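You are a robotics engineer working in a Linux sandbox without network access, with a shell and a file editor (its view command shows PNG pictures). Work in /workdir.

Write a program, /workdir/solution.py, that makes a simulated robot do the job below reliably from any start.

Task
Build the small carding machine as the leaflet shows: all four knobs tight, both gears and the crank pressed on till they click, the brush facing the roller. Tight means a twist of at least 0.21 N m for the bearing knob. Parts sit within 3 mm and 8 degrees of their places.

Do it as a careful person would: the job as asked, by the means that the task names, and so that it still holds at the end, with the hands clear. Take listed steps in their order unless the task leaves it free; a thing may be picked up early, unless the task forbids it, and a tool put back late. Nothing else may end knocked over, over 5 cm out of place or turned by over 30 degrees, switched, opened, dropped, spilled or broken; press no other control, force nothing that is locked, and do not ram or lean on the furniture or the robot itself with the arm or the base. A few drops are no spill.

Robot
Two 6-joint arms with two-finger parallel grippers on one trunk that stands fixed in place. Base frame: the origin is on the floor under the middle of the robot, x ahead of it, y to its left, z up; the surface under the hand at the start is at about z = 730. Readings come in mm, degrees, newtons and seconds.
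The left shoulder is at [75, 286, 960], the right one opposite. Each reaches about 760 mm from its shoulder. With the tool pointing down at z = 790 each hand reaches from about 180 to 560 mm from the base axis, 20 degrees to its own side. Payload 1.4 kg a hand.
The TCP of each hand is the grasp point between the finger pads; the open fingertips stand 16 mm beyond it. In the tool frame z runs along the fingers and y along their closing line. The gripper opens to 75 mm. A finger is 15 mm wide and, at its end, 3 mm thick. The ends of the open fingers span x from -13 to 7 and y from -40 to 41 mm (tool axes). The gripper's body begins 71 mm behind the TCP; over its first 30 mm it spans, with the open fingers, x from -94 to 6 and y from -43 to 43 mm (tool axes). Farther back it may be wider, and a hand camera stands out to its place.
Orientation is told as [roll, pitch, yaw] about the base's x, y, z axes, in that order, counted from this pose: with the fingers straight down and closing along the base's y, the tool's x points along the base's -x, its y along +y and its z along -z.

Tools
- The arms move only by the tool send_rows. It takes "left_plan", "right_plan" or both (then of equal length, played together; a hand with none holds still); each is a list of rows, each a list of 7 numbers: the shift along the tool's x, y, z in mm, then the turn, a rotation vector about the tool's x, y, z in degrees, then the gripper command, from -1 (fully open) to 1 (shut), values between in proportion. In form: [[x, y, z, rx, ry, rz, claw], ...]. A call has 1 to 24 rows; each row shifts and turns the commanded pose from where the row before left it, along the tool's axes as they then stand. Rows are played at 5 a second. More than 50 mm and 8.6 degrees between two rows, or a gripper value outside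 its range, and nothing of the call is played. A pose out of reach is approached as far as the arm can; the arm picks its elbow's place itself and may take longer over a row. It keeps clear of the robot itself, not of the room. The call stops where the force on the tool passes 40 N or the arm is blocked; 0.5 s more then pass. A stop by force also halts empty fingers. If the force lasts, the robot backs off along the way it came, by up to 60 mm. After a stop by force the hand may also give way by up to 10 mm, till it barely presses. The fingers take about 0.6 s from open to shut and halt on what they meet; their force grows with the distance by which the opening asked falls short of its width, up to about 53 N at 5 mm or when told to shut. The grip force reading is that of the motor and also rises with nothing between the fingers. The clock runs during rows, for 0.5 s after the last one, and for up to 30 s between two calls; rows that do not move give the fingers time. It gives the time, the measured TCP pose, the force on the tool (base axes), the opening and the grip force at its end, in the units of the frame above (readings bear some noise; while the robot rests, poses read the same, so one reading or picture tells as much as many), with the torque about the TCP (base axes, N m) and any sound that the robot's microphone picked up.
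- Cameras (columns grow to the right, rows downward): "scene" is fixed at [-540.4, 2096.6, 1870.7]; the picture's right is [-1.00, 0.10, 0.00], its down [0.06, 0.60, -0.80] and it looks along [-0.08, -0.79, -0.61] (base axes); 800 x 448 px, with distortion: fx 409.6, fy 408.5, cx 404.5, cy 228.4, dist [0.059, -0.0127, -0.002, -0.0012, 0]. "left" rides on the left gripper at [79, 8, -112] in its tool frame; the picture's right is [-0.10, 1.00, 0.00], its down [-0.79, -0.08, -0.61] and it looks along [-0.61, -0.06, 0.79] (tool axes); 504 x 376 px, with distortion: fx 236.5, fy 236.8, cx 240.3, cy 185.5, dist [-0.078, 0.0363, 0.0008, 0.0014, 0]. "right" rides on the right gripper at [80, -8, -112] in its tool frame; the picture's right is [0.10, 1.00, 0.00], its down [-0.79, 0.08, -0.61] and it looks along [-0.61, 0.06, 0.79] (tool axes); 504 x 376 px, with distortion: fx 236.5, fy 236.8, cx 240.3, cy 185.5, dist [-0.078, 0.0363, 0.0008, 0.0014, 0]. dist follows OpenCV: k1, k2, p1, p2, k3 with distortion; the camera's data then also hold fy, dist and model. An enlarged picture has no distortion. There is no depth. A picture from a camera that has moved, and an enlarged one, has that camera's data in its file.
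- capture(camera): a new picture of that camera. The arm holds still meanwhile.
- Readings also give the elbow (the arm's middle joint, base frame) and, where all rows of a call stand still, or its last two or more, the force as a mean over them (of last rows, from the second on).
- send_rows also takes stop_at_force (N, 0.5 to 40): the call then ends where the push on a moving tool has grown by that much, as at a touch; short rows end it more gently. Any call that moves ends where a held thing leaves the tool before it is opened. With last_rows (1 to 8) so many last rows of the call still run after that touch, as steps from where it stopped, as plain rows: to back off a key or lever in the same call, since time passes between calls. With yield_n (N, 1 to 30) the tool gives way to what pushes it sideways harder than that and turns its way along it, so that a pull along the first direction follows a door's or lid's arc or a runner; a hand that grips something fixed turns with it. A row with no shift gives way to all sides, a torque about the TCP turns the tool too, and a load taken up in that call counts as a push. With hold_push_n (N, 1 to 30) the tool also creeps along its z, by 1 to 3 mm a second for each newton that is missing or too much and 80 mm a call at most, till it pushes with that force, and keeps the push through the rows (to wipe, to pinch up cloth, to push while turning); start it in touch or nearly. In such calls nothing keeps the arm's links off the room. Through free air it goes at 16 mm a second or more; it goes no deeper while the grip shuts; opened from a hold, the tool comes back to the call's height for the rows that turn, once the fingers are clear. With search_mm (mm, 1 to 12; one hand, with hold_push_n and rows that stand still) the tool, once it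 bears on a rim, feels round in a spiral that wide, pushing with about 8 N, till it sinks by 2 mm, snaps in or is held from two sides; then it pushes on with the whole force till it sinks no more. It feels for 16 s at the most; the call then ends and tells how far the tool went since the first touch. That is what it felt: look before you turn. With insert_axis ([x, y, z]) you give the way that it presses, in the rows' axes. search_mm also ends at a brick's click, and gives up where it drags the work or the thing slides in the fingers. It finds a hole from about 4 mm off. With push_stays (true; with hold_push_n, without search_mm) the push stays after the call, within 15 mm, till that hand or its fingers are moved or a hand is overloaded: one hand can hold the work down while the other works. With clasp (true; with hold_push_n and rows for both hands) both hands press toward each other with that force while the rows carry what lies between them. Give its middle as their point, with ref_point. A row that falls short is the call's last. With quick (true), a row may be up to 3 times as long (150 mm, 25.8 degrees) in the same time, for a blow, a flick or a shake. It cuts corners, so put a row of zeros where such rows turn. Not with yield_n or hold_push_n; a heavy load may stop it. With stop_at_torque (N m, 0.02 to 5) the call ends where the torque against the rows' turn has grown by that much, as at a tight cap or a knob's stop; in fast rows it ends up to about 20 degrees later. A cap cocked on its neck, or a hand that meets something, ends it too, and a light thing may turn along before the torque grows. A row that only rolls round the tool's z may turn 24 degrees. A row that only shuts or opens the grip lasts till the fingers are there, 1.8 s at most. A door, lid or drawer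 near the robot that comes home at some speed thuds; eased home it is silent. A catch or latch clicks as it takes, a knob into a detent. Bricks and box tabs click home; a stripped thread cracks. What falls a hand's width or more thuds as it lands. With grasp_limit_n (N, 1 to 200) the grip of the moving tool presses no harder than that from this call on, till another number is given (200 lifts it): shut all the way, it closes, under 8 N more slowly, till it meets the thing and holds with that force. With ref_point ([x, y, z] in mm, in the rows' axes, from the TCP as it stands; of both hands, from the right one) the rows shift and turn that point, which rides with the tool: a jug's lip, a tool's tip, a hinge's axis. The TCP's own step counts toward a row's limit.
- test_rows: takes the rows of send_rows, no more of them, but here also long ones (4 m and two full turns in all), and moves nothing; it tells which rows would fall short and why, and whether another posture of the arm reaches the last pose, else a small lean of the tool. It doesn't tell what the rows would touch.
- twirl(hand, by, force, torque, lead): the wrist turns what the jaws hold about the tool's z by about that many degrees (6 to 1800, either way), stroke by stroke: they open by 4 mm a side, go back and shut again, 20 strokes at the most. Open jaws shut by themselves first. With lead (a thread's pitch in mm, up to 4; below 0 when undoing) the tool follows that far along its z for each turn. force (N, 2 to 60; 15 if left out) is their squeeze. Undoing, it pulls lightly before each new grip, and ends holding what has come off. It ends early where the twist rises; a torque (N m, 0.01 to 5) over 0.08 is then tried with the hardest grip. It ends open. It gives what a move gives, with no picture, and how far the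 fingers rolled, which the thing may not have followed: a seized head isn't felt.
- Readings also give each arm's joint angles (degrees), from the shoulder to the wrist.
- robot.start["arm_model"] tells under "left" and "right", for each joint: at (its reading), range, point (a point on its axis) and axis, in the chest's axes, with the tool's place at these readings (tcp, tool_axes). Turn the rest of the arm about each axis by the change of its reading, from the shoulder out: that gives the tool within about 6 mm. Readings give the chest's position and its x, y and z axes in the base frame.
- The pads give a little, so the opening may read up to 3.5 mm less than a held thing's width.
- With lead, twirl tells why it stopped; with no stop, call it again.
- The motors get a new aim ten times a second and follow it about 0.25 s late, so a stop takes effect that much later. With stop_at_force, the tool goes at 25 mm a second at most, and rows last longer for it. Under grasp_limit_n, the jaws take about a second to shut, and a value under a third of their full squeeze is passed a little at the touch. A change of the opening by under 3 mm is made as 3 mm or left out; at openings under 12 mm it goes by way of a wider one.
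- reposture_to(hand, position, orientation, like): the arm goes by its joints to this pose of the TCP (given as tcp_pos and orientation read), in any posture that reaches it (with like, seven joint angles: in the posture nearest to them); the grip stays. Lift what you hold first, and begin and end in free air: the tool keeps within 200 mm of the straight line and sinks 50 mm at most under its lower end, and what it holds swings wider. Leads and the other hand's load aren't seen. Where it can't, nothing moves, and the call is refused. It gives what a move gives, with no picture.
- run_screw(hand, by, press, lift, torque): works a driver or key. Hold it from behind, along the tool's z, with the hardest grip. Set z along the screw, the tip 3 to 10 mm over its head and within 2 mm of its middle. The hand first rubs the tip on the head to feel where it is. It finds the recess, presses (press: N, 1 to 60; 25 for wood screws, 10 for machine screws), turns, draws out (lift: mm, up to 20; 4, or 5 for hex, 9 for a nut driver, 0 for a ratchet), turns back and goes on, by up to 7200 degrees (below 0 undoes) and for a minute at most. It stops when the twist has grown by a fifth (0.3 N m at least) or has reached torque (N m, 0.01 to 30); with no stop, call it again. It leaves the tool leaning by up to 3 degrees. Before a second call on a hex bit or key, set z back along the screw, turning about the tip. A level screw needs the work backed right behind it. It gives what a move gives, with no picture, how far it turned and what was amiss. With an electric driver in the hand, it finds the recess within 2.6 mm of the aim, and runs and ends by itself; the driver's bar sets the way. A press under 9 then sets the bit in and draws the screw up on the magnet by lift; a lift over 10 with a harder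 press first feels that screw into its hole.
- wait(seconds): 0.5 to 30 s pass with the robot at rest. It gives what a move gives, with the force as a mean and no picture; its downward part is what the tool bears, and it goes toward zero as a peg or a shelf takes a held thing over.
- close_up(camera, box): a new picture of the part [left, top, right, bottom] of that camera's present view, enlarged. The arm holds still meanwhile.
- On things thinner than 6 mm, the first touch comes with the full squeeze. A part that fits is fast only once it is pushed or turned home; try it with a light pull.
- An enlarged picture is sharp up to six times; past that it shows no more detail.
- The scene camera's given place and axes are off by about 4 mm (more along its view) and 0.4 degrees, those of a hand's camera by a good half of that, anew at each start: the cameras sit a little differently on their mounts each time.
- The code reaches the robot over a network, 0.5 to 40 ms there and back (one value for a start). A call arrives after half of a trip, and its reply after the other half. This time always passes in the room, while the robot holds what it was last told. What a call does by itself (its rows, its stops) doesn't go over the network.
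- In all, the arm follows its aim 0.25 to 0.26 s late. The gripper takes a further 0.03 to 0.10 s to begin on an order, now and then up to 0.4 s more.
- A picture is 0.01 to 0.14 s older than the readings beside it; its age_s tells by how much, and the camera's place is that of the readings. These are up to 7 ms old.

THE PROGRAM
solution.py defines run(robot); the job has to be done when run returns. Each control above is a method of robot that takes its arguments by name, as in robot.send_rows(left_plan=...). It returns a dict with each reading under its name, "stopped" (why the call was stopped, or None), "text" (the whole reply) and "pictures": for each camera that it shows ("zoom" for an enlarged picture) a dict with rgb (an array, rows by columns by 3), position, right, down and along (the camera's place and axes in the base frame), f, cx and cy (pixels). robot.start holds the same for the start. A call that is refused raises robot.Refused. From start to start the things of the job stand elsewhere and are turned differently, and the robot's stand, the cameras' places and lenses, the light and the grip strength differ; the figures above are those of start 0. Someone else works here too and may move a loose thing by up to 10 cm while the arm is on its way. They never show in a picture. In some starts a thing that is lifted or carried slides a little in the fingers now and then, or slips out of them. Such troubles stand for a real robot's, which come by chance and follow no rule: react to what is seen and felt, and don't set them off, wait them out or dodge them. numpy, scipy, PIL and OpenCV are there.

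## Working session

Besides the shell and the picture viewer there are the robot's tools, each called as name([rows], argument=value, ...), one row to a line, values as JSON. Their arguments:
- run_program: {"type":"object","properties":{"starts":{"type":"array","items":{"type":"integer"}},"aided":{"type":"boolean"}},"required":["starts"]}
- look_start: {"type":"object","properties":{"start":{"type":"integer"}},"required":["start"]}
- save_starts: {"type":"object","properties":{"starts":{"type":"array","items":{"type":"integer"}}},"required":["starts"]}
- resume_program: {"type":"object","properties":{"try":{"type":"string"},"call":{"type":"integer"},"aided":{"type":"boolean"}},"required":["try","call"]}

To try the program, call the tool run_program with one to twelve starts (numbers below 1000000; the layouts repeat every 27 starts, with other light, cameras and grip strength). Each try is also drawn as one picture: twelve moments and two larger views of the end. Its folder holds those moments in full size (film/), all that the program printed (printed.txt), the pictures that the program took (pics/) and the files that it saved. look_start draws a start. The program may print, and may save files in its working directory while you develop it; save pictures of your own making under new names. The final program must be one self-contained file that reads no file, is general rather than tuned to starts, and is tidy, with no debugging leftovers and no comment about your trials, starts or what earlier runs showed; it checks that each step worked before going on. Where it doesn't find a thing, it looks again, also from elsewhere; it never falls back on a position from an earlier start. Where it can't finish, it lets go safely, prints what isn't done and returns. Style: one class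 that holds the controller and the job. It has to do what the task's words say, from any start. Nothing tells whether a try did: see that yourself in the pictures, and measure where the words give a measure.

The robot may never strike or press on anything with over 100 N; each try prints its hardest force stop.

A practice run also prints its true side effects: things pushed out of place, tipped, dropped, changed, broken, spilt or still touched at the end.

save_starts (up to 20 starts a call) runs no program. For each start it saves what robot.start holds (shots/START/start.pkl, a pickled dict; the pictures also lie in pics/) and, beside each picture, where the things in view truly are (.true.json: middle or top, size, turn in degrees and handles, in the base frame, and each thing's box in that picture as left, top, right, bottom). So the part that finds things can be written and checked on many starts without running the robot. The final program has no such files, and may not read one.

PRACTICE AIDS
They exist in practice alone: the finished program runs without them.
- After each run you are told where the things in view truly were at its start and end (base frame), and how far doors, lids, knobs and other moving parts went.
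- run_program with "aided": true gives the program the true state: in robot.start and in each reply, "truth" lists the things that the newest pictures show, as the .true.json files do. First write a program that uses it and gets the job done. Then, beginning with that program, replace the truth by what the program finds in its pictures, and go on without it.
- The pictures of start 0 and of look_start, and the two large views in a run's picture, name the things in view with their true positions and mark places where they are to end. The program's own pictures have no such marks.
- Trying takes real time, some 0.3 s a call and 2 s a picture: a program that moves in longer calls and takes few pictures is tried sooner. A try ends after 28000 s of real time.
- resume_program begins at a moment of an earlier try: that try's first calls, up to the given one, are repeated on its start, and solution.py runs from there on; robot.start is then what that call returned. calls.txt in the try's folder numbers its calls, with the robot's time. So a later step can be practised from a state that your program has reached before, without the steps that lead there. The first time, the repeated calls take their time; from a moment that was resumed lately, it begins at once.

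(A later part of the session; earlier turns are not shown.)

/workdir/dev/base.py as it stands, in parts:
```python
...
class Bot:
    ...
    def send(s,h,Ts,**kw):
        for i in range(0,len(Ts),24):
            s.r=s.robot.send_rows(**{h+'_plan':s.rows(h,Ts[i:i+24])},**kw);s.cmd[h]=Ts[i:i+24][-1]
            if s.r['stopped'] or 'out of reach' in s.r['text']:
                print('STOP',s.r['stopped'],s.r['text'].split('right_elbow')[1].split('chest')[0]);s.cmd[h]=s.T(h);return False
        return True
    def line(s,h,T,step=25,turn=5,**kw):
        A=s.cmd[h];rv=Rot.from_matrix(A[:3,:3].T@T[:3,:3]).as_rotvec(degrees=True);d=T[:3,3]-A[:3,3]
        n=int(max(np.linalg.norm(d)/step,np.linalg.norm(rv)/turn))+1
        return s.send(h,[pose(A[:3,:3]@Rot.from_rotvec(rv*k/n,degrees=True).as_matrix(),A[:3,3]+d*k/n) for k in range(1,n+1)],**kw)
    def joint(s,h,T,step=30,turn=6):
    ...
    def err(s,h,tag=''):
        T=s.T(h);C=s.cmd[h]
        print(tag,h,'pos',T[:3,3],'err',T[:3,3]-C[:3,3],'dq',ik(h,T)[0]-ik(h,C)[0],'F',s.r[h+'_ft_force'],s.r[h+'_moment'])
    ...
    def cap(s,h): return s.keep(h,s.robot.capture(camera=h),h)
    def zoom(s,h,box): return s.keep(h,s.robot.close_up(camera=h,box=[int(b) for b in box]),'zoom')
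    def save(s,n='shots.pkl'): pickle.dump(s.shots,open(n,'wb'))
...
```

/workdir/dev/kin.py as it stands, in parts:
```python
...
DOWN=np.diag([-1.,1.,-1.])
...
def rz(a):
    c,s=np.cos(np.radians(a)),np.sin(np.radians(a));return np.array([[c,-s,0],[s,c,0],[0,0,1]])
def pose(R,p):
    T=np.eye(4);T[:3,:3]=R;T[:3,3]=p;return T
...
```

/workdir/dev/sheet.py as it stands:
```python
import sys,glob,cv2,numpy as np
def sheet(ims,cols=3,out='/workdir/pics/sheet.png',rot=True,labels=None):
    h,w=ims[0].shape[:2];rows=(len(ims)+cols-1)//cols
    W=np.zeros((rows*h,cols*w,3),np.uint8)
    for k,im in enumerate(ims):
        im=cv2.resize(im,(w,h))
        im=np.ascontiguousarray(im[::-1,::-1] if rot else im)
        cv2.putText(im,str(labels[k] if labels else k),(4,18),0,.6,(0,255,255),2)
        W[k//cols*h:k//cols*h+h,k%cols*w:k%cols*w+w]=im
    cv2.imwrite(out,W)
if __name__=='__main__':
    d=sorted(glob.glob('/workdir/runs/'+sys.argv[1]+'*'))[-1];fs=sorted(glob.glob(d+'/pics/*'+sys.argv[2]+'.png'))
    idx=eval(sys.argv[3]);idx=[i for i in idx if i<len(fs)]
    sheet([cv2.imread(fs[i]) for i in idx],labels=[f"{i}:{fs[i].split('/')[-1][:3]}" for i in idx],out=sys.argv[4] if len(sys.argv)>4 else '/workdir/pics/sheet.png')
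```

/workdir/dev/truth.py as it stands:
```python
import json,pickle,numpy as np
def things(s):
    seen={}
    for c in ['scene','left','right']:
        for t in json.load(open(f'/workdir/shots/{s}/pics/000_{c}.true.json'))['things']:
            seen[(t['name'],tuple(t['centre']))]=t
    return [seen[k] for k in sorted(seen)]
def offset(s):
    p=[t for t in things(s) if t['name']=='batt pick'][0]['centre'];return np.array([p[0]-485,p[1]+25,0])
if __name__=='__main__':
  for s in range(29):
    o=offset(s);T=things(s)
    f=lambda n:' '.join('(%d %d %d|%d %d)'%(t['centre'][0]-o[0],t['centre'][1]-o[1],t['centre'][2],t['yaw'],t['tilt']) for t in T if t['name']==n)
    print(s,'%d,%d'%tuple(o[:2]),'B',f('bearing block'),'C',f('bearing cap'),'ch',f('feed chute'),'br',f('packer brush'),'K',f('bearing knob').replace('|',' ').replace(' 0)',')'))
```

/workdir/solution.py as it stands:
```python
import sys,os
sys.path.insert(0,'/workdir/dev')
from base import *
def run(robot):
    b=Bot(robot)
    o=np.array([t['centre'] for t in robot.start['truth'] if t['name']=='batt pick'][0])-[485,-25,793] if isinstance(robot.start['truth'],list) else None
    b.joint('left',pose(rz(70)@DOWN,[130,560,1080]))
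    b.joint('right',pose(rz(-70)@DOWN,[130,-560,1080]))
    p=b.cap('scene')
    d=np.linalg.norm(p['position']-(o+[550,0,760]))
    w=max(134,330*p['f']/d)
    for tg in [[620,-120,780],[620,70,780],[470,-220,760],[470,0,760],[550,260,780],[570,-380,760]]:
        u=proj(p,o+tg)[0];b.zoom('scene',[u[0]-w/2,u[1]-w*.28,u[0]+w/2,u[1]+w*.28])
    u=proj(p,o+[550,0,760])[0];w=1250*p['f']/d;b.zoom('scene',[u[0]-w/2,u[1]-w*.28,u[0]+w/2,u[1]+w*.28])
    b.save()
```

```bash
cd /workdir; sed -i 's/1080\]/1000]/g; s/130,560/150,600/; s/130,-560/150,-600/' solution.py; python3 - <<'E'
import sys;sys.path.insert(0,'dev')
from sheet import *
fs=sorted(glob.glob('runs/009_start20/pics/*zoom.png'))
sheet([cv2.imread(f) for f in fs[:6]],2,rot=False)
E
```

```text
(no output)
```

run_program(starts=[11], aided=true)

```text
start 11: the program ran to its end; ended at 10 s after 10 calls; force stops 0; side effects: none; picture: runs/010_start11/film.png
truly, at the start (base frame, mm): feed chute middle [335.0, 75.0, 749.0], turned -90.0 degrees; bearing block middle [395.0, 328.0, 747.0], turned 0.0 degrees; bearing cap middle [395.0, -388.0, 746.0], turned 0.0 degrees; brass washer middle [260.0, -120.0, 749.0], turned -90.0 degrees; brass washer middle [260.0, -170.0, 749.0], turned -90.0 degrees; bearing block middle [395.0, 376.0, 747.0], turned 0.0 degrees; bearing cap middle [418.0, -428.0, 746.0], turned -4.0 degrees; brass washer middle [260.0, -220.0, 749.0], turned -90.0 degrees; brass washer middle [260.0, -270.0, 749.0], turned -90.0 degrees; large carding roller middle [467.0, 228.0, 798.0], turned -90.0 degrees; small carding roller middle [474.0, -292.0, 768.0], turned -90.0 degrees; packer brush middle [336.0, -145.0, 773.0], turned 89.0 degrees; batt pick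 middle [335.0, -25.0, 793.0], turned -90.0 degrees; bearing knob middle [217.0, 115.0, 746.0], turned -77.0 degrees; bearing knob middle [265.0, 251.0, 755.0], turned -97.0 degrees; bearing knob middle [364.0, 188.0, 755.0], turned 150.0 degrees
truly, at the end (base frame, mm): feed chute middle [335.0, 75.0, 749.0], turned -90.0 degrees; bearing block middle [395.0, 328.0, 747.0], turned 0.0 degrees; bearing cap middle [395.0, -388.0, 746.0], turned 0.0 degrees; brass washer middle [260.0, -120.0, 749.0], turned -90.0 degrees; brass washer middle [260.0, -170.0, 749.0], turned -90.0 degrees; bearing block middle [395.0, 376.0, 747.0], turned 0.0 degrees; bearing cap middle [418.0, -428.0, 746.0], turned -4.0 degrees; brass washer middle [260.0, -220.0, 749.0], turned -90.0 degrees; brass washer middle [260.0, -270.0, 749.0], turned -90.0 degrees; large carding roller middle [467.0, 228.0, 798.0], turned -90.0 degrees; small carding roller middle [474.0, -292.0, 768.0], turned -90.0 degrees; packer brush middle [336.0, -145.0, 773.0], turned 89.0 degrees; batt pick middle [335.0, -25.0, 793.0], turned -90.0 degrees; bearing knob middle [217.0, 115.0, 746.0], turned -77.0 degrees; bearing knob middle [265.0, 251.0, 755.0], turned -97.0 degrees; bearing knob middle [364.0, 188.0, 755.0], turned 150.0 degrees
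STOP stopped in row 16 (right hand): the arm was blocked (forearm on something outside); the commanded pose is now the measured one : [102.0, -387.0, 1211.9]
right joints allow a turn about the tool's z of: [120.0, -120.0]
the right forearm leant on something, up to 22 N
```

```bash
cd /workdir; python3 - <<'E'
import sys;sys.path.insert(0,'dev')
from sheet import *
fs=sorted(glob.glob('runs/010_start11/pics/*zoom.png'))
sheet([cv2.imread(f) for f in fs[:6]],2,rot=False,out='pics/sheet2.png')
E
```

```text
(no output)
```

View /workdir/pics/sheet.png

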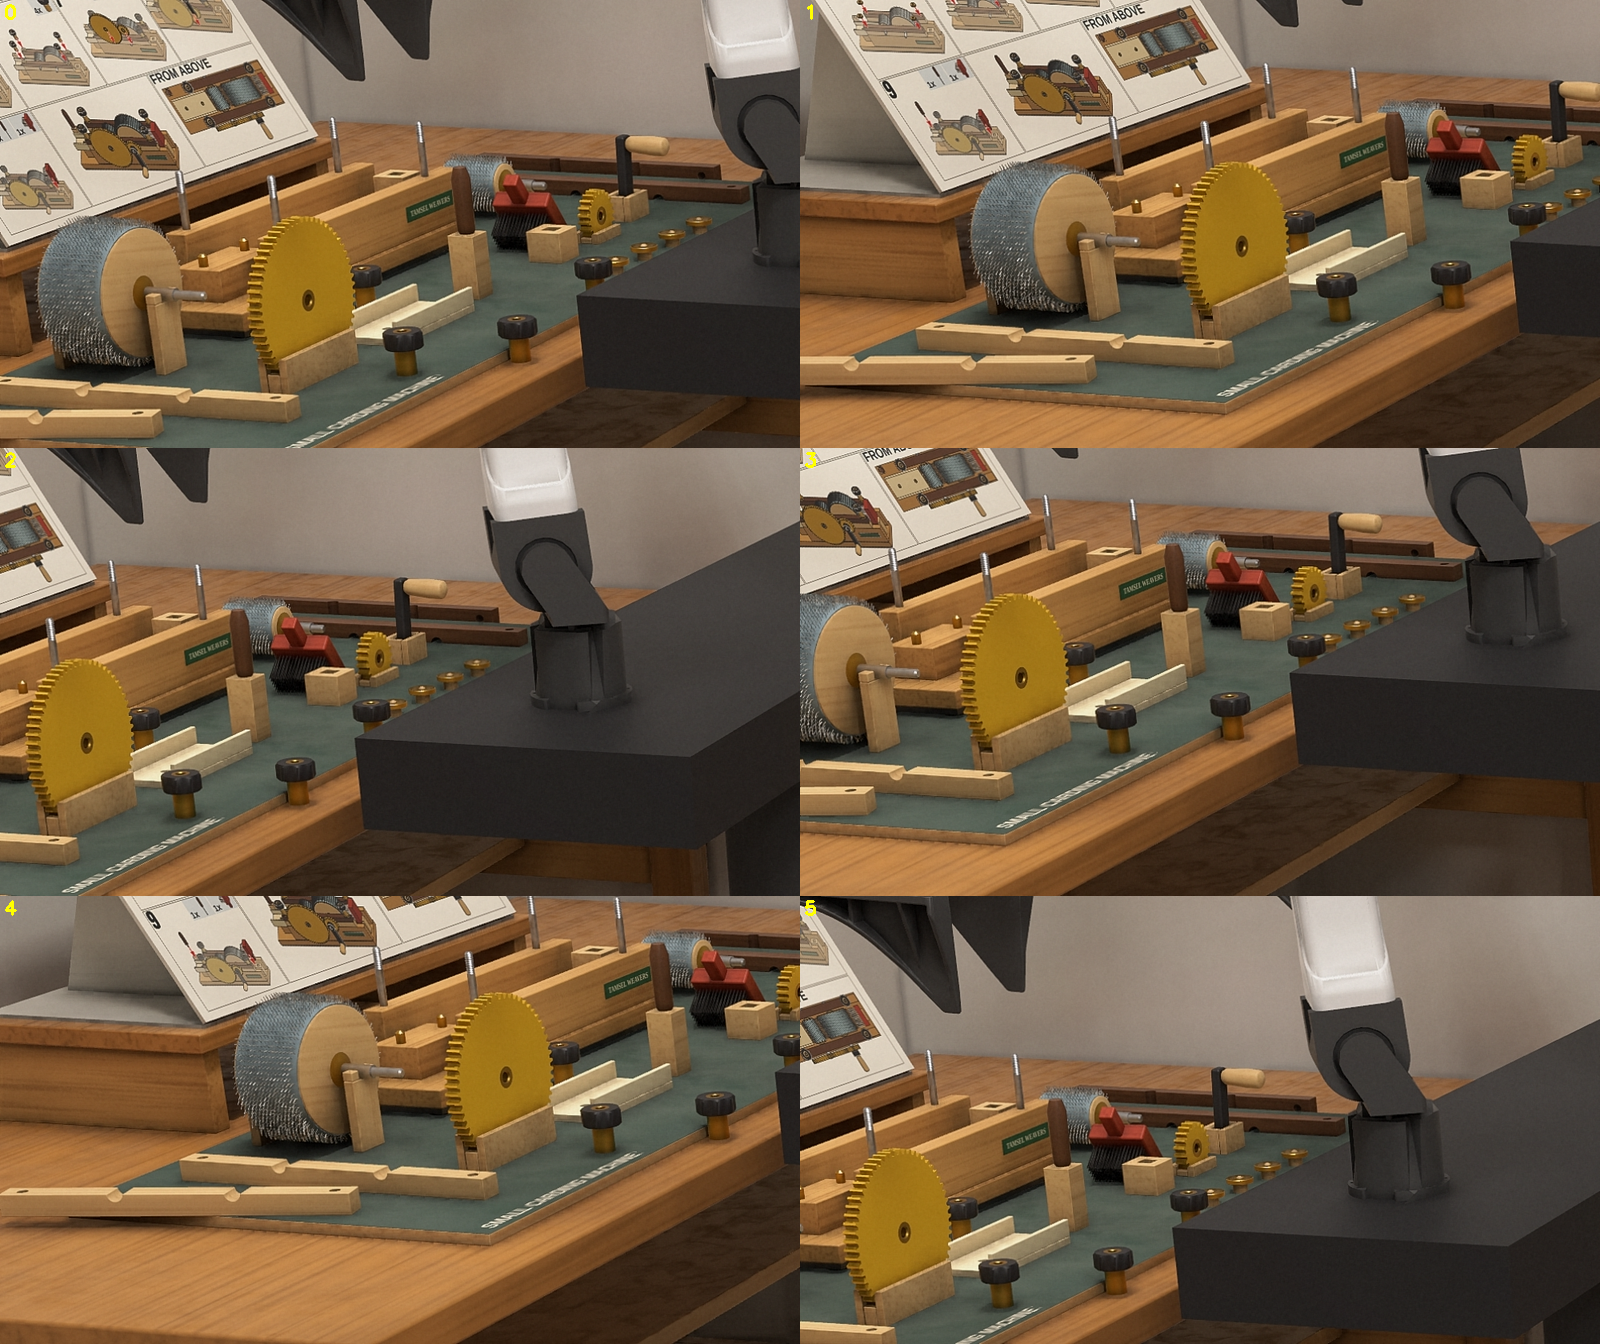

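View /workdir/pics/sheet2.png

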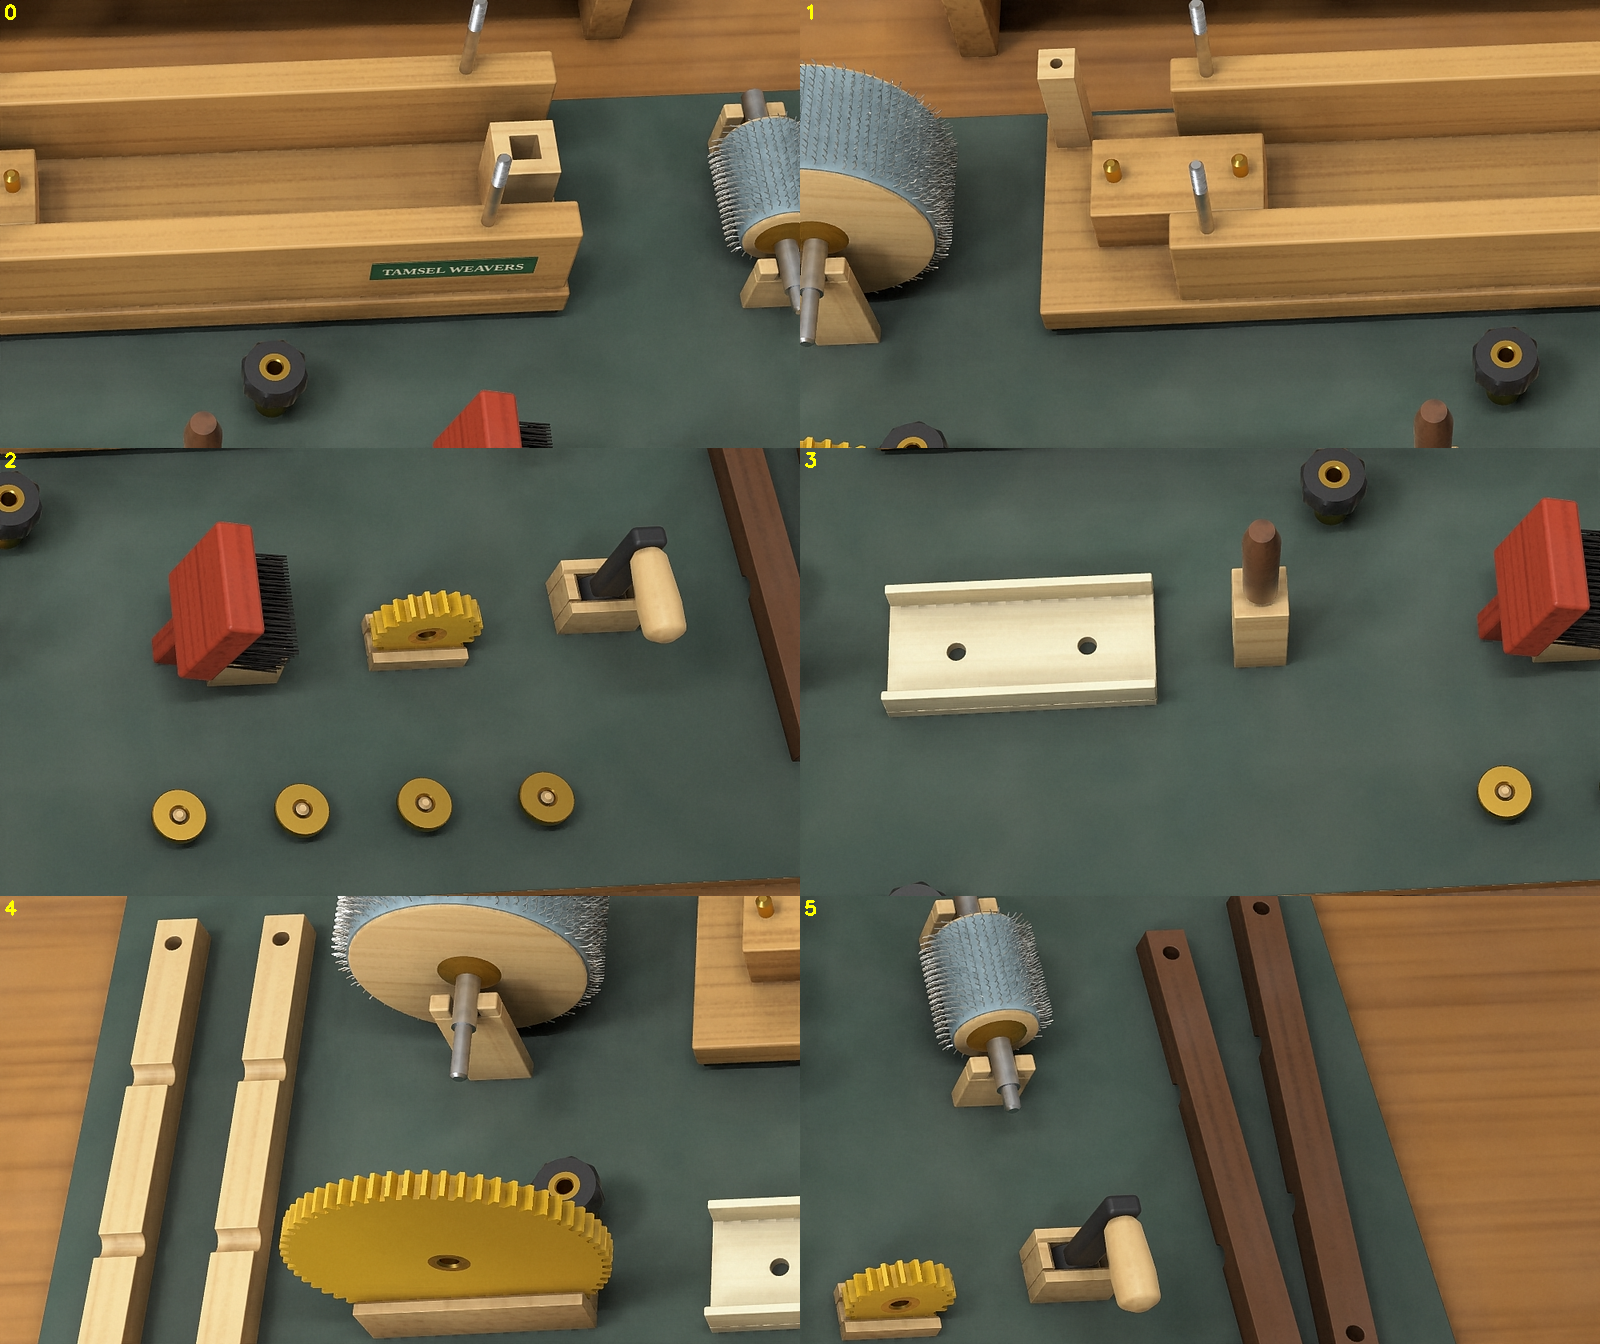

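```bash
cd /workdir
cat > dev/tri.py <<'E'
from base import *
from scipy.optimize import least_squares
H=pickle.load(open('/workdir/runs/010_start11/shots.pkl','rb'))[1:];S=pickle.load(open('/workdir/runs/009_start20/shots.pkl','rb'))[1:]
def ray(C,u,corr):
    k=int(u[1]//448)*2+int(u[0]//800);p=C[k];x=(u[0]%800-p['cx'])/p['f'];y=(u[1]%448-p['cy'])/p['f']
    d=Rot.from_rotvec(corr[:3]).apply(p['right']*x+p['down']*y+p['along']);return p['position']+corr[3:],d/np.linalg.norm(d)
def cal(C,off,pts):
    def f(c):
        r=[]
        for u,X in pts:
            o,d=ray(C,u,c);v=np.array(X)-o;r+=list(v-d*(v@d))
        return np.r_[r,c[:3]*100,c[3:]/6]
    s=least_squares(f,np.zeros(6));print(s.x,np.abs(s.fun).max());c=s.x.copy();c[3:]-=off;return c
cH=cal(H,[-150,0,0],[((179,815),(260,-120,751)),((302,808),(260,-170,751)),((425,802),(260,-220,751)),((547,797),(260,-270,751)),((1262,530),(335,-25,845)),((563,1186),(364,188,772)),((886,587),(358.5,131,759)),((1152,575),(361,19,759)),((156,920),(516,385,755)),((265,915),(516,337,755))])
cS=cal(S,[0,50,0],[((1417,953-0),(0,0,0))][:0]+[((1336,277),(412,249,772)),((1449,265),(366,167,763)),((1394,114),(485,25,845)),((1234,347),(424,387,755)),((917,329),(666,387,755))])
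def tri(n,a,b):
    A=np.zeros((3,3));B=np.zeros(3);R=[ray(H,a,cH),ray(S,b,cS)]
    for o,d in R: P=np.eye(3)-np.outer(d,d);A+=P;B+=P@o
    X=np.linalg.solve(A,B);print(n,X.round(1),np.round(np.linalg.norm(np.cross(X-R[0][0],R[0][1])),1))
def atz(n,a,z):
    o,d=ray(H,a,cH);print(n,(o+d*(z-o[2])/d[2]).round(1))
tri('stud NL top',(1196,166),(1206,123));tri('stud NL foot',(1207,231),(1210,165));tri('stud FL foot',(1206,73),(1118,164))
tri('stud NR top',(504,160),(1354,69));tri('stud NR foot',(489,223),(1358,117));tri('stud FR foot',(466,70),(1271,116))
tri('pin1',(1112,164),(1136,202));tri('pin2',(1240,158),(1178,185));tri('socket',(524,147),(1327,121))
tri('LG centre',(449,1262),(1242,246));tri('axle L tip',(459,1076),(1138,241));tri('SG centre',(428,634),(1535,162));tri('crank top',(650,533),(1556,84));tri('crank tip',(664,632),(1270,1079))
tri('pickholder top FL',(1232,617),(1397,183))
for n,a in dict(nrFL=(1168,238),nrBL=(1170,212),nrFR=(582,236),nrBR=(579,202),frFL=(1170,84),frBL=(1171,59),frFR=(555,82),frBR=(551,52)).items(): atz(n,a,799)
for n,a in dict(a=(1092,141),b=(1263,134),c=(1090,214)).items(): atz('seat'+n,a,783)
for n,a in dict(a=(1041,312),b=(569,292),c=(1047,120)).items(): atz('base'+n,a,755)
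for n,a in dict(a=(489,124),b=(553,121),c=(560,171),d=(494,174),e=(511,137),f=(541,158)).items(): atz('sock'+n,a,795)
for n,a in dict(a=(1039,50),b=(1074,48),c=(1038,80),d=(1056,63)).items(): atz('post'+n,a,810)
for n,a in dict(h=(173,943),n1=(153,1074),n2=(122,1245)).items(): atz('block'+n,a,755)
for n,a in dict(h=(956,652),h2=(1087,646)).items(): atz('chute'+n,a,744)
for n,a in dict(a=(128,897),b=(45,1300),c=(1312,897),d=(1450,1340),e=(600,98),f=(600,888)).items(): atz('mat'+n,a,739)
E
cd dev; python3 tri.py
```

```text
[-0.    0.01 -0.01 -1.69  2.91 -3.58] 1.0744823864083628
[ 0.    0.   -0.01  8.45  8.17 -0.4 ] 6.0443756221247895
stud NL top [594.9  63.1 851.5] 0.3
stud NL foot [591.4  64.  816.3] 4.5
stud FL foot [672.7  64.1 813.4] 3.9
stud NR top [ 593.7 -152.5  851.5] 0.4
stud NR foot [ 592.6 -151.6  810. ] 1.6
stud FR foot [ 674.3 -152.   807.3] 1.3
pin1 [636.3 105.  795.8] 0.9
pin2 [635.6  49.8 796.7] 0.4
socket [ 636.6 -174.2  800.1] 0.9
LG centre [471.3 224.1 798.5] 1.1
axle L tip [554.2 227.6 798.9] 1.3
SG centre [ 480.5 -231.6  758.9] 0.3
crank top [ 497.  -311.2  810.2] 0.7
crank tip [ 452.3 -310.7  805.1] 4.7
pickholder top FL [478.  -11.9 790.4] 3.4
nrFL [594.7  80.  799. ]
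nrBL [607.6  79.2 799. ]
nrFR [ 589.4 -193.5  799. ]
nrBR [ 606.6 -194.7  799. ]
frFL [673.9  79.6 799. ]
frBL [687.4  79.2 799. ]
frFR [ 670.5 -193.2  799. ]
frBR [ 687.2 -193.7  799. ]
seata [656.7 115.6 783. ]
seatb [656.7  40.3 783. ]
seatc [618.7 115.6 783. ]
basea [587.2 140.4 755. ]
baseb [ 587.6 -195.9  755. ]
basec [689.1 141.3 755. ]
socka [ 652.1 -161.9  795. ]
sockb [ 652.3 -190.5  795. ]
sockc [ 625.7 -189.9  795. ]
sockd [ 625.6 -160.8  795. ]
socke [ 644.7 -170.7  795. ]
sockf [ 632.9 -182.5  795. ]
posta [686.6 135.3 810. ]
postb [686.9 120.1 810. ]
postc [670.6 135.1 810. ]
postd [679.3 127.7 810. ]
blockh [652.9 376.1 755. ]
blockn1 [585.5 374.2 755. ]
blockn2 [504.3 374.1 755. ]
chuteh [485.1 102.7 744. ]
chuteh2 [485.1  47.6 744. ]
mata [690.3 409.2 739. ]
matb [488.  410.3 739. ]
matc [ 690.5 -470.   739. ]
matd [ 460.8 -467.4  739. ]
mate [ 704.4 -230.6  739. ]
matf [ 374.5 -288.   739. ]
```

```bash
cd /workdir/dev; python3 - <<'E'
from base import *
import glob
seen={}
for f in ['008_start4','010_start11']:
  for i,p in enumerate(pickle.load(open(f'/workdir/runs/{f}/shots.pkl','rb'))):
    for t in p['truth'] or []:
        seen.setdefault((f,t['name'],tuple(t['centre'])),t)
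for k,t in seen.items():
    if not any(n in k[1] for n in ['washer','bearing c','bearing b','carding roller','chute','pick','brush']): print(k[0],t)
E
```

```text
008_start4 {'name': 'bearing knob', 'centre': [215.0, 193.0, 746.0], 'size': [28.0, 28.0, 33.0], 'yaw': -34.0, 'tilt': 0, 'foot_top_z': [730.0, 763.0]}
008_start4 {'name': 'bearing knob', 'centre': [399.0, -14.0, 755.0], 'size': [28.0, 28.0, 33.0], 'yaw': -101.0, 'tilt': 0, 'foot_top_z': [739.0, 772.0]}
008_start4 {'name': 'bearing knob', 'centre': [250.0, 2.0, 755.0], 'size': [28.0, 28.0, 33.0], 'yaw': 28.0, 'tilt': 0, 'foot_top_z': [739.0, 772.0]}
008_start4 {'name': 'bearing knob', 'centre': [344.0, -95.0, 755.0], 'size': [28.0, 28.0, 33.0], 'yaw': -169.0, 'tilt': 0, 'foot_top_z': [739.0, 772.0]}
008_start4 {'name': 'large yellow gear', 'centre': [325.0, 223.0, 798.0], 'size': [119.0, 119.0, 10.0], 'yaw': -90.0, 'tilt': 90, 'foot_top_z': [737.0, 859.0]}
008_start4 {'name': 'small yellow gear', 'centre': [335.0, -231.0, 759.0], 'size': [41.0, 41.0, 10.0], 'yaw': -90.0, 'tilt': 90, 'foot_top_z': [738.0, 780.0]}
008_start4 {'name': 'roller crank', 'centre': [329.0, -310.0, 776.0], 'size': [22.0, 75.0, 49.0], 'yaw': 90.0, 'tilt': 92, 'foot_top_z': [738.0, 814.0]}
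008_start4 {'name': 'carding machine frame', 'centre': [485.0, -28.0, 795.0], 'size': [335.0, 104.0, 113.0], 'yaw': -90.0, 'tilt': 0, 'foot_top_z': [739.0, 852.0]}
008_start4 {'name': 'small carding machine kit board', 'centre': [390.0, -30.0, 765.0], 'size': [880.0, 330.0, 70.0], 'yaw': -90.0, 'tilt': 0, 'foot_top_z': [730.0, 800.0]}
008_start4 {'name': 'small carding machine leaflet', 'centre': [693.0, -30.0, 943.0], 'size': [420.0, 193.0, 265.0], 'yaw': -90.0, 'tilt': 0, 'foot_top_z': [810.0, 1075.0]}
010_start11 {'name': 'bearing knob', 'centre': [217.0, 115.0, 746.0], 'size': [28.0, 28.0, 33.0], 'yaw': -77.0, 'tilt': 0, 'foot_top_z': [730.0, 763.0]}
010_start11 {'name': 'bearing knob', 'centre': [265.0, 251.0, 755.0], 'size': [28.0, 28.0, 33.0], 'yaw': -97.0, 'tilt': 0, 'foot_top_z': [739.0, 772.0]}
010_start11 {'name': 'bearing knob', 'centre': [364.0, 188.0, 755.0], 'size': [28.0, 28.0, 33.0], 'yaw': 150.0, 'tilt': 0, 'foot_top_z': [739.0, 772.0]}
```

```bash
cd /workdir; cat > solution.py <<'E'
import sys,os
sys.path.insert(0,'/workdir/dev')
from base import *
def run(robot):
    b=Bot(robot);h='right'
    b.joint('left',pose(DOWN,[280,420,1000]))
    R=rz(90)@DOWN
    b.grip[h]=-0.3
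    b.joint(h,pose(R,[445,-60,920]));b.err(h)
    b.line(h,pose(R,[445,-60,850]));b.err(h);b.cap(h)
    b.line(h,pose(R,[445,-60,800]),step=8);b.err(h)
    b.grip[h]=1;b.send(h,[b.cmd[h]]*4);b.err(h);print(b.r[h+'_width'],b.r[h+'_finger_force']);b.cap(h)
    for k in range(8):
        T=b.cmd[h].copy();T[0,3]-=5;b.line(h,T,step=3);b.err(h)
    b.cap(h)
    T=b.T(h);b.line(h,T)
    for k in range(6):
        T=b.cmd[h].copy();T[2,3]+=5;b.line(h,T,step=3);b.err(h)
    b.cap(h)
    T=b.cmd[h].copy();T[2,3]-=30;b.line(h,T,step=3);b.err(h)
    b.grip[h]=-0.3;b.send(h,[b.cmd[h]]*4)
    T=b.cmd[h].copy();T[2,3]+=100;b.line(h,T);b.err(h)
    p=b.cap(h);print([t for t in p['truth'] if 'frame' in t['name']])
    b.save()
E
```

```text
(no output)
```

run_program(starts=[4], aided=true)

```text
start 4: the program ran to its end; ended at 32 s after 28 calls; force stops 0; side effects: none; picture: runs/011_start4/film.png
truly, at the start (base frame, mm): feed chute middle [355.0, 60.0, 749.0], turned 16.0 degrees; bearing block middle [310.0, 319.0, 747.0], turned -2.0 degrees; bearing cap middle [395.0, -388.0, 746.0], turned 0.0 degrees; brass washer middle [260.0, -120.0, 749.0], turned -90.0 degrees; brass washer middle [260.0, -170.0, 749.0], turned -90.0 degrees; bearing block middle [330.0, 387.0, 747.0], turned -178.0 degrees; bearing cap middle [426.0, -481.0, 745.0], turned 22.0 degrees; brass washer middle [260.0, -220.0, 749.0], turned -90.0 degrees; brass washer middle [260.0, -270.0, 749.0], turned -90.0 degrees; large carding roller middle [467.0, 227.0, 798.0], turned -90.0 degrees; small carding roller middle [474.0, -293.0, 768.0], turned -90.0 degrees; packer brush middle [387.0, -256.0, 766.0], turned -118.0 degrees; batt pick middle [335.0, -25.0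, 793.0], turned -90.0 degrees; bearing knob middle [215.0, 193.0, 746.0], turned -34.0 degrees; bearing knob middle [399.0, -14.0, 755.0], turned -101.0 degrees; bearing knob middle [250.0, 2.0, 755.0], turned 28.0 degrees
truly, at the end (base frame, mm): feed chute middle [355.0, 60.0, 749.0], turned 16.0 degrees; bearing block middle [310.0, 319.0, 747.0], turned -2.0 degrees; bearing cap middle [395.0, -388.0, 746.0], turned 0.0 degrees; brass washer middle [260.0, -120.0, 749.0], turned -90.0 degrees; brass washer middle [260.0, -170.0, 749.0], turned -90.0 degrees; bearing block middle [330.0, 387.0, 747.0], turned -178.0 degrees; bearing cap middle [426.0, -481.0, 745.0], turned 22.0 degrees; brass washer middle [260.0, -220.0, 749.0], turned -90.0 degrees; brass washer middle [260.0, -270.0, 749.0], turned -90.0 degrees; large carding roller middle [467.0, 227.0, 798.0], turned -90.0 degrees; small carding roller middle [473.0, -293.0, 768.0], turned -90.0 degrees; packer brush middle [387.0, -256.0, 766.0], turned -118.0 degrees; batt pick middle [335.0, -25.0, 793.0], turned -90.0 degrees; bearing knob middle [215.0, 193.0, 746.0], turned -34.0 degrees; bearing knob middle [399.0, -14.0, 755.0], turned -101.0 degrees; bearing knob middle [250.0, 2.0, 755.0], turned 28.0 degrees
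] err [-0.2  0.6  2.3] dq [-0.01 -0.29 -0.04  0.08 -0.18  0.39] F [-5.8, -3.7, -0.6] [0.03, -0.01, 0.0]
 right pos [445.4 -59.  803.4] err [0.4 1.  3.4] dq [-0.01 -0.28 -0.34  0.35 -0.18  0.29] F [-0.4, -0.3, -0.1] [0.01, 0.01, -0.05]
 right pos [446.7 -59.5 800.4] err [1.7 0.5 0.4] dq [-0.11 -0.18  0.17 -0.47 -0.15 -0.31] F [3.0, 1.3, 0.0] [-0.04, 0.52, 0.02]
18.1 56.5
 right pos [445.5 -59.3 800.1] err [5.5 0.7 0.1] dq [-0.33  0.13 -0.37 -0.68 -0.07 -0.82] F [-1.4, -3.0, 0.1] [0.0, 0.79, 0.2]
 right pos [445.1 -59.  800.4] err [10.1  1.   0.4] dq [-0.58  0.5  -1.16 -0.78  0.06 -1.17] F [7.3, 3.9, 1.6] [-0.21, 0.87, -0.01]
 right pos [443.3 -59.2 800.3] err [13.3  0.8  0.3] dq [-0.68  0.42 -0.97 -1.54  0.54 -1.27] F [6.3, 2.6, 0.7] [-0.33, 0.77, 0.0]
 right pos [441.9 -59.5 800.4] err [16.9  0.5  0.4] dq [-0.86  0.4  -0.94 -2.17  0.87 -1.56] F [7.2, 2.3, -0.1] [-0.29, 0.73, -0.05]
 right pos [440.8 -59.4 800.6] err [20.8  0.6  0.6] dq [-1.02  0.63 -1.38 -2.44  1.24 -1.83] F [10.0, 3.7, -0.3] [-0.31, 0.73, 0.05]
 right pos [439.3 -59.3 800.2] err [24.3  0.7  0.2] dq [-1.12  0.69 -1.34 -3.17  1.73 -1.94] F [7.1, 0.2, -0.7] [-0.14, 0.65, 0.04]
 right pos [438.  -59.2 800.5] err [28.   0.8  0.5] dq [-1.24  0.57 -1.15 -4.02  2.2  -2.18] F [11.3, 2.6, -0.8] [-0.31, 0.64, 0.04]
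 right pos [436.9 -59.3 800.2] err [31.9  0.7  0.2] dq [-1.39  0.68 -1.2  -4.71  2.71 -2.36] F [8.9, 0.8, 1.1] [-0.2, 0.57, 0.04]
 right pos [439.6 -59.5 800.3] err [ 2.7 -0.2 -4.9] dq [-0.17  0.56  0.19 -1.14  0.15 -0.08] F [2.2, -0.2, -2.5] [-0.41, 0.72, -0.13]
 right pos [439.9 -59.4 800.7] err [ 3.  -0.1 -9.5] dq [-0.23  1.17  0.18 -1.57  0.03 -0.13] F [7.9, 3.7, -3.9] [-0.33, 0.73, -0.08]
 right pos [439.5 -59.9 800.6] err [  2.6  -0.6 -14.6] dq [-0.31  1.67  0.47 -2.13 -0.16 -0.2 ] F [4.0, 0.6, -5.4] [-0.4, 0.69, -0.12]
 right pos [439.4 -59.9 800.9] err [  2.5  -0.6 -19.3] dq [-0.38  2.09  0.8  -2.79 -0.37 -0.35] F [3.4, 1.1, -7.9] [-0.44, 0.66, -0.11]
 right pos [439.3 -60.  801.1] err [  2.4  -0.7 -24.1] dq [-0.4   2.51  1.2  -3.52 -0.44 -0.37] F [2.3, -1.2, -9.8] [-0.36, 0.6, -0.08]
 right pos [436.  -60.9 801.5] err [ -0.9  -1.6 -28.7] dq [-0.57  3.11  1.09 -3.02 -1.26  0.1 ] F [5.0, 1.1, -9.8] [-0.25, 0.63, -0.13]
 right pos [436.5 -60.  800.1] err [-0.4 -0.7 -0.1] dq [-0.51  0.63 -1.33  1.52 -1.24  0.17] F [6.1, 4.1, 2.6] [-0.01, 0.86, -0.13]
 right pos [435.4 -59.9 896.7] err [-1.5 -0.6 -3.5] dq [-0.15  0.34  0.14  0.1  -0.56  0.08] F [-4.6, -4.0, -1.7] [0.1, 0.03, 0.02]
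[]
```

```bash
cd /workdir/dev; python3 - <<'E'
from base import *
for i,p in enumerate(pickle.load(open(f'/workdir/runs/011_start4/shots.pkl','rb'))):
    print(i,[(t['centre'],t['yaw'],t['tilt']) for t in p['truth'] if 'frame' in t['name']],len(p['truth']))
E
python3 sheet.py 011 right 'range(1,7)'
```

```text
0 [] 16
1 [] 16
2 [] 16
3 [] 16
4 [] 16
```

View /workdir/pics/sheet.png

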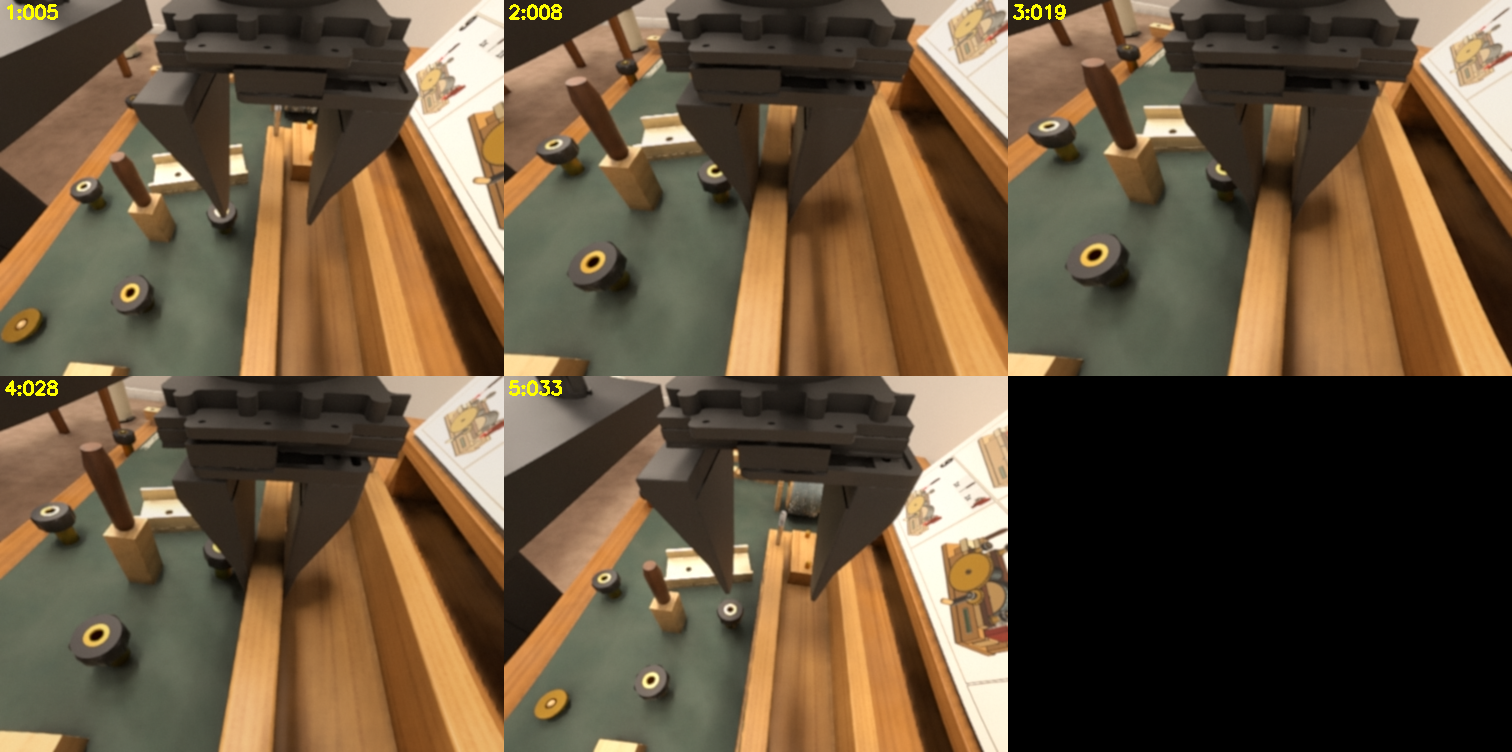

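```bash
cd /workdir; cat > solution.py <<'E'
import sys,os
sys.path.insert(0,'/workdir/dev')
from base import *
def run(robot):
    b=Bot(robot);h='right'
    def fr():
        p=b.zoom(h,[220,0,304,63]);print([(t['centre'],t['yaw'],t['tilt']) for t in p['truth'] if 'frame' in t['name']])
    b.joint('left',pose(DOWN,[280,420,1000]))
    R=rz(90)@DOWN
    b.grip[h]=-0.3
    b.joint(h,pose(R,[445,-40,920]))
    b.line(h,pose(R,[445,-40,800]),step=8);fr()
    b.grip[h]=1;b.send(h,[b.cmd[h]]*4);b.err(h);fr()
    for k in range(6):
        T=b.cmd[h].copy();T[0,3]-=12;b.line(h,T,step=3);b.err(h);fr()
        if b.T(h)[0,3]<415: break
    T=b.T(h);b.line(h,T)
    for k in range(5):
        T=b.cmd[h].copy();T[2,3]+=12;b.line(h,T,step=3);b.err(h);fr()
        if b.T(h)[2,3]>812: break
    T=b.cmd[h].copy();T[2,3]=800;b.line(h,T,step=3);b.err(h)
    b.grip[h]=-0.3;b.send(h,[b.cmd[h]]*4)
    T=b.cmd[h].copy();T[2,3]+=100;b.line(h,T);b.err(h);fr()
E
```

```text
(no output)
```

run_program(starts=[4], aided=true)

```text
start 4: the program ran to its end; ended at 41 s after 33 calls; force stops 0; side effects: none; picture: runs/012_start4/film.png
truly, at the start (base frame, mm): feed chute middle [355.0, 60.0, 749.0], turned 16.0 degrees; bearing block middle [310.0, 319.0, 747.0], turned -2.0 degrees; bearing cap middle [395.0, -388.0, 746.0], turned 0.0 degrees; brass washer middle [260.0, -120.0, 749.0], turned -90.0 degrees; brass washer middle [260.0, -170.0, 749.0], turned -90.0 degrees; bearing block middle [330.0, 387.0, 747.0], turned -178.0 degrees; bearing cap middle [426.0, -481.0, 745.0], turned 22.0 degrees; brass washer middle [260.0, -220.0, 749.0], turned -90.0 degrees; brass washer middle [260.0, -270.0, 749.0], turned -90.0 degrees; large carding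 roller middle [467.0, 227.0, 798.0], turned -90.0 degrees; small carding roller middle [474.0, -293.0, 768.0], turned -90.0 degrees; packer brush middle [387.0, -256.0, 766.0], turned -118.0 degrees; batt pick middle [335.0, -25.0, 793.0], turned -90.0 degrees; bearing knob middle [215.0, 193.0, 746.0], turned -34.0 degrees; bearing knob middle [399.0, -14.0, 755.0], turned -101.0 degrees; bearing knob middle [250.0, 2.0, 755.0], turned 28.0 degrees
truly, at the end (base frame, mm): feed chute middle [324.0, 63.0, 749.0], turned 7.0 degrees; bearing block middle [310.0, 319.0, 747.0], turned -2.0 degrees; bearing cap middle [395.0, -388.0, 746.0], turned 0.0 degrees; brass washer middle [260.0, -120.0, 749.0], turned -90.0 degrees; brass washer middle [260.0, -170.0, 749.0], turned -90.0 degrees; bearing block middle [330.0, 387.0, 747.0], turned -178.0 degrees; bearing cap middle [426.0, -481.0, 745.0], turned 22.0 degrees; brass washer middle [260.0, -220.0, 749.0], turned -90.0 degrees; brass washer middle [260.0, -270.0, 749.0], turned -90.0 degrees; large carding roller middle [467.0, 227.0, 798.0], turned -90.0 degrees; small carding roller middle [473.0, -293.0, 768.0], turned -90.0 degrees; packer brush middle [387.0, -256.0, 766.0], turned -118.0 degrees; batt pick middle [335.0, -25.0, 793.0], turned -90.0 degrees; bearing knob middle [215.0, 193.0, 746.0], turned -34.0 degrees; bearing knob middle [368.0, -15.0, 755.0], turned -114.0 degrees; bearing knob middle [250.0, 2.0, 755.0], turned 28.0 degrees
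UNREACHABLE right [445. -40. 920.] [ 38.29  59.28  29.45  91.27  90.   -51.71] 0.9906417427851252
[]
 right pos [446.9 -41.  799.7] err [ 1.9 -1.  -0.3] dq [-0.17  0.03  0.01 -0.2   0.12 -0.47] F [2.0, -0.3, 0.3] [0.0, 0.47, 0.07]
[]
 right pos [444.4 -40.7 799.9] err [11.4 -0.7 -0.1] dq [-0.7   0.14 -0.34 -1.57  0.49 -1.4 ] F [7.6, 4.6, 1.2] [-0.34, 0.88, 0.0]
[]
 right pos [440.9 -41.4 799.8] err [19.9 -1.4 -0.2] dq [-1.06  0.26 -0.47 -2.89  1.55 -1.88] F [6.5, 2.4, 0.6] [-0.29, 0.73, 0.02]
[]
 right pos [437.9 -41.5 799.6] err [28.9 -1.5 -0.4] dq [-1.43  0.29 -0.37 -4.62  2.61 -2.4 ] F [8.3, 0.6, 0.3] [-0.26, 0.63, 0.02]
[]
 right pos [435.2 -41.3 799.7] err [38.2 -1.3 -0.3] dq [-1.84  0.62 -0.86 -5.82  3.66 -2.88] F [10.6, 1.2, 0.2] [-0.23, 0.5, 0.04]
[]
 right pos [432.6 -41.5 799.3] err [47.6 -1.5 -0.7] dq [-2.26  0.72 -0.68 -7.67  4.9  -3.6 ] F [12.3, -0.1, 0.8] [-0.32, 0.39, 0.08]
[]
 right pos [425.5 -41.1 799.4] err [52.5 -1.1 -0.6] dq [-2.51  1.04 -1.15 -8.18  5.74 -2.82] F [13.9, 2.5, -0.4] [-0.29, 0.38, -0.09]
[]
 right pos [429.3 -41.4 799.8] err [  3.8  -0.3 -11.6] dq [-0.26  1.2   0.76 -2.55  0.24 -0.08] F [3.1, 1.4, -5.2] [-0.41, 0.66, -0.22]
[]
 right pos [428.7 -42.  800.4] err [  3.2  -0.9 -23. ] dq [-0.48  2.48  1.11 -3.54 -0.43 -0.53] F [6.2, 2.9, -10.5] [-0.32, 0.58, -0.1]
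[]
 right pos [421.8 -43.2 800.6] err [ -3.7  -2.1 -34.8] dq [-0.54  3.44  1.93 -3.68 -1.9  -0.66] F [3.7, -0.4, -11.7] [-0.07, 0.63, -0.08]
[]
 right pos [407.1 -45.6 801.6] err [-18.4  -4.5 -45.8] dq [-0.47  4.28  2.77 -2.24 -4.23  0.54] F [3.5, 0.5, -15.2] [-0.02, 0.78, -0.2]
[]
 right pos [395.9 -48.1 802.2] err [-29.6  -7.  -57.2] dq [-0.34  5.44  3.43 -1.21 -5.7   1.08] F [-0.5, -2.8, -18.7] [0.14, 0.8, -0.22]
[]
 right pos [395.9 -48.2 799.3] err [-29.6  -7.1  -0.7] dq [-0.1   0.23 -0.92  7.46 -5.02  1.31] F [1.8, 2.6, 6.3] [0.15, 1.21, -0.27]
 right pos [424.2 -40.8 896. ] err [-1.3  0.3 -4. ] dq [-0.01  0.56 -0.11  0.15 -0.38  0.13] F [-0.2, -1.3, -0.3] [0.01, -0.03, -0.05]
[]
```

```bash
cd /workdir; head -12 $(ls -d runs/* | tail -1)/printed.txt
```

```text
UNREACHABLE right [445. -40. 920.] [ 38.29  59.28  29.45  91.27  90.   -51.71] 0.9906417427851252
[]
 right pos [446.9 -41.  799.7] err [ 1.9 -1.  -0.3] dq [-0.17  0.03  0.01 -0.2   0.12 -0.47] F [2.0, -0.3, 0.3] [0.0, 0.47, 0.07]
[]
 right pos [444.4 -40.7 799.9] err [11.4 -0.7 -0.1] dq [-0.7   0.14 -0.34 -1.57  0.49 -1.4 ] F [7.6, 4.6, 1.2] [-0.34, 0.88, 0.0]
[]
 right pos [440.9 -41.4 799.8] err [19.9 -1.4 -0.2] dq [-1.06  0.26 -0.47 -2.89  1.55 -1.88] F [6.5, 2.4, 0.6] [-0.29, 0.73, 0.02]
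[]
 right pos [437.9 -41.5 799.6] err [28.9 -1.5 -0.4] dq [-1.43  0.29 -0.37 -4.62  2.61 -2.4 ] F [8.3, 0.6, 0.3] [-0.26, 0.63, 0.02]
[]
 right pos [435.2 -41.3 799.7] err [38.2 -1.3 -0.3] dq [-1.84  0.62 -0.86 -5.82  3.66 -2.88] F [10.6, 1.2, 0.2] [-0.23, 0.5, 0.04]
[]
```

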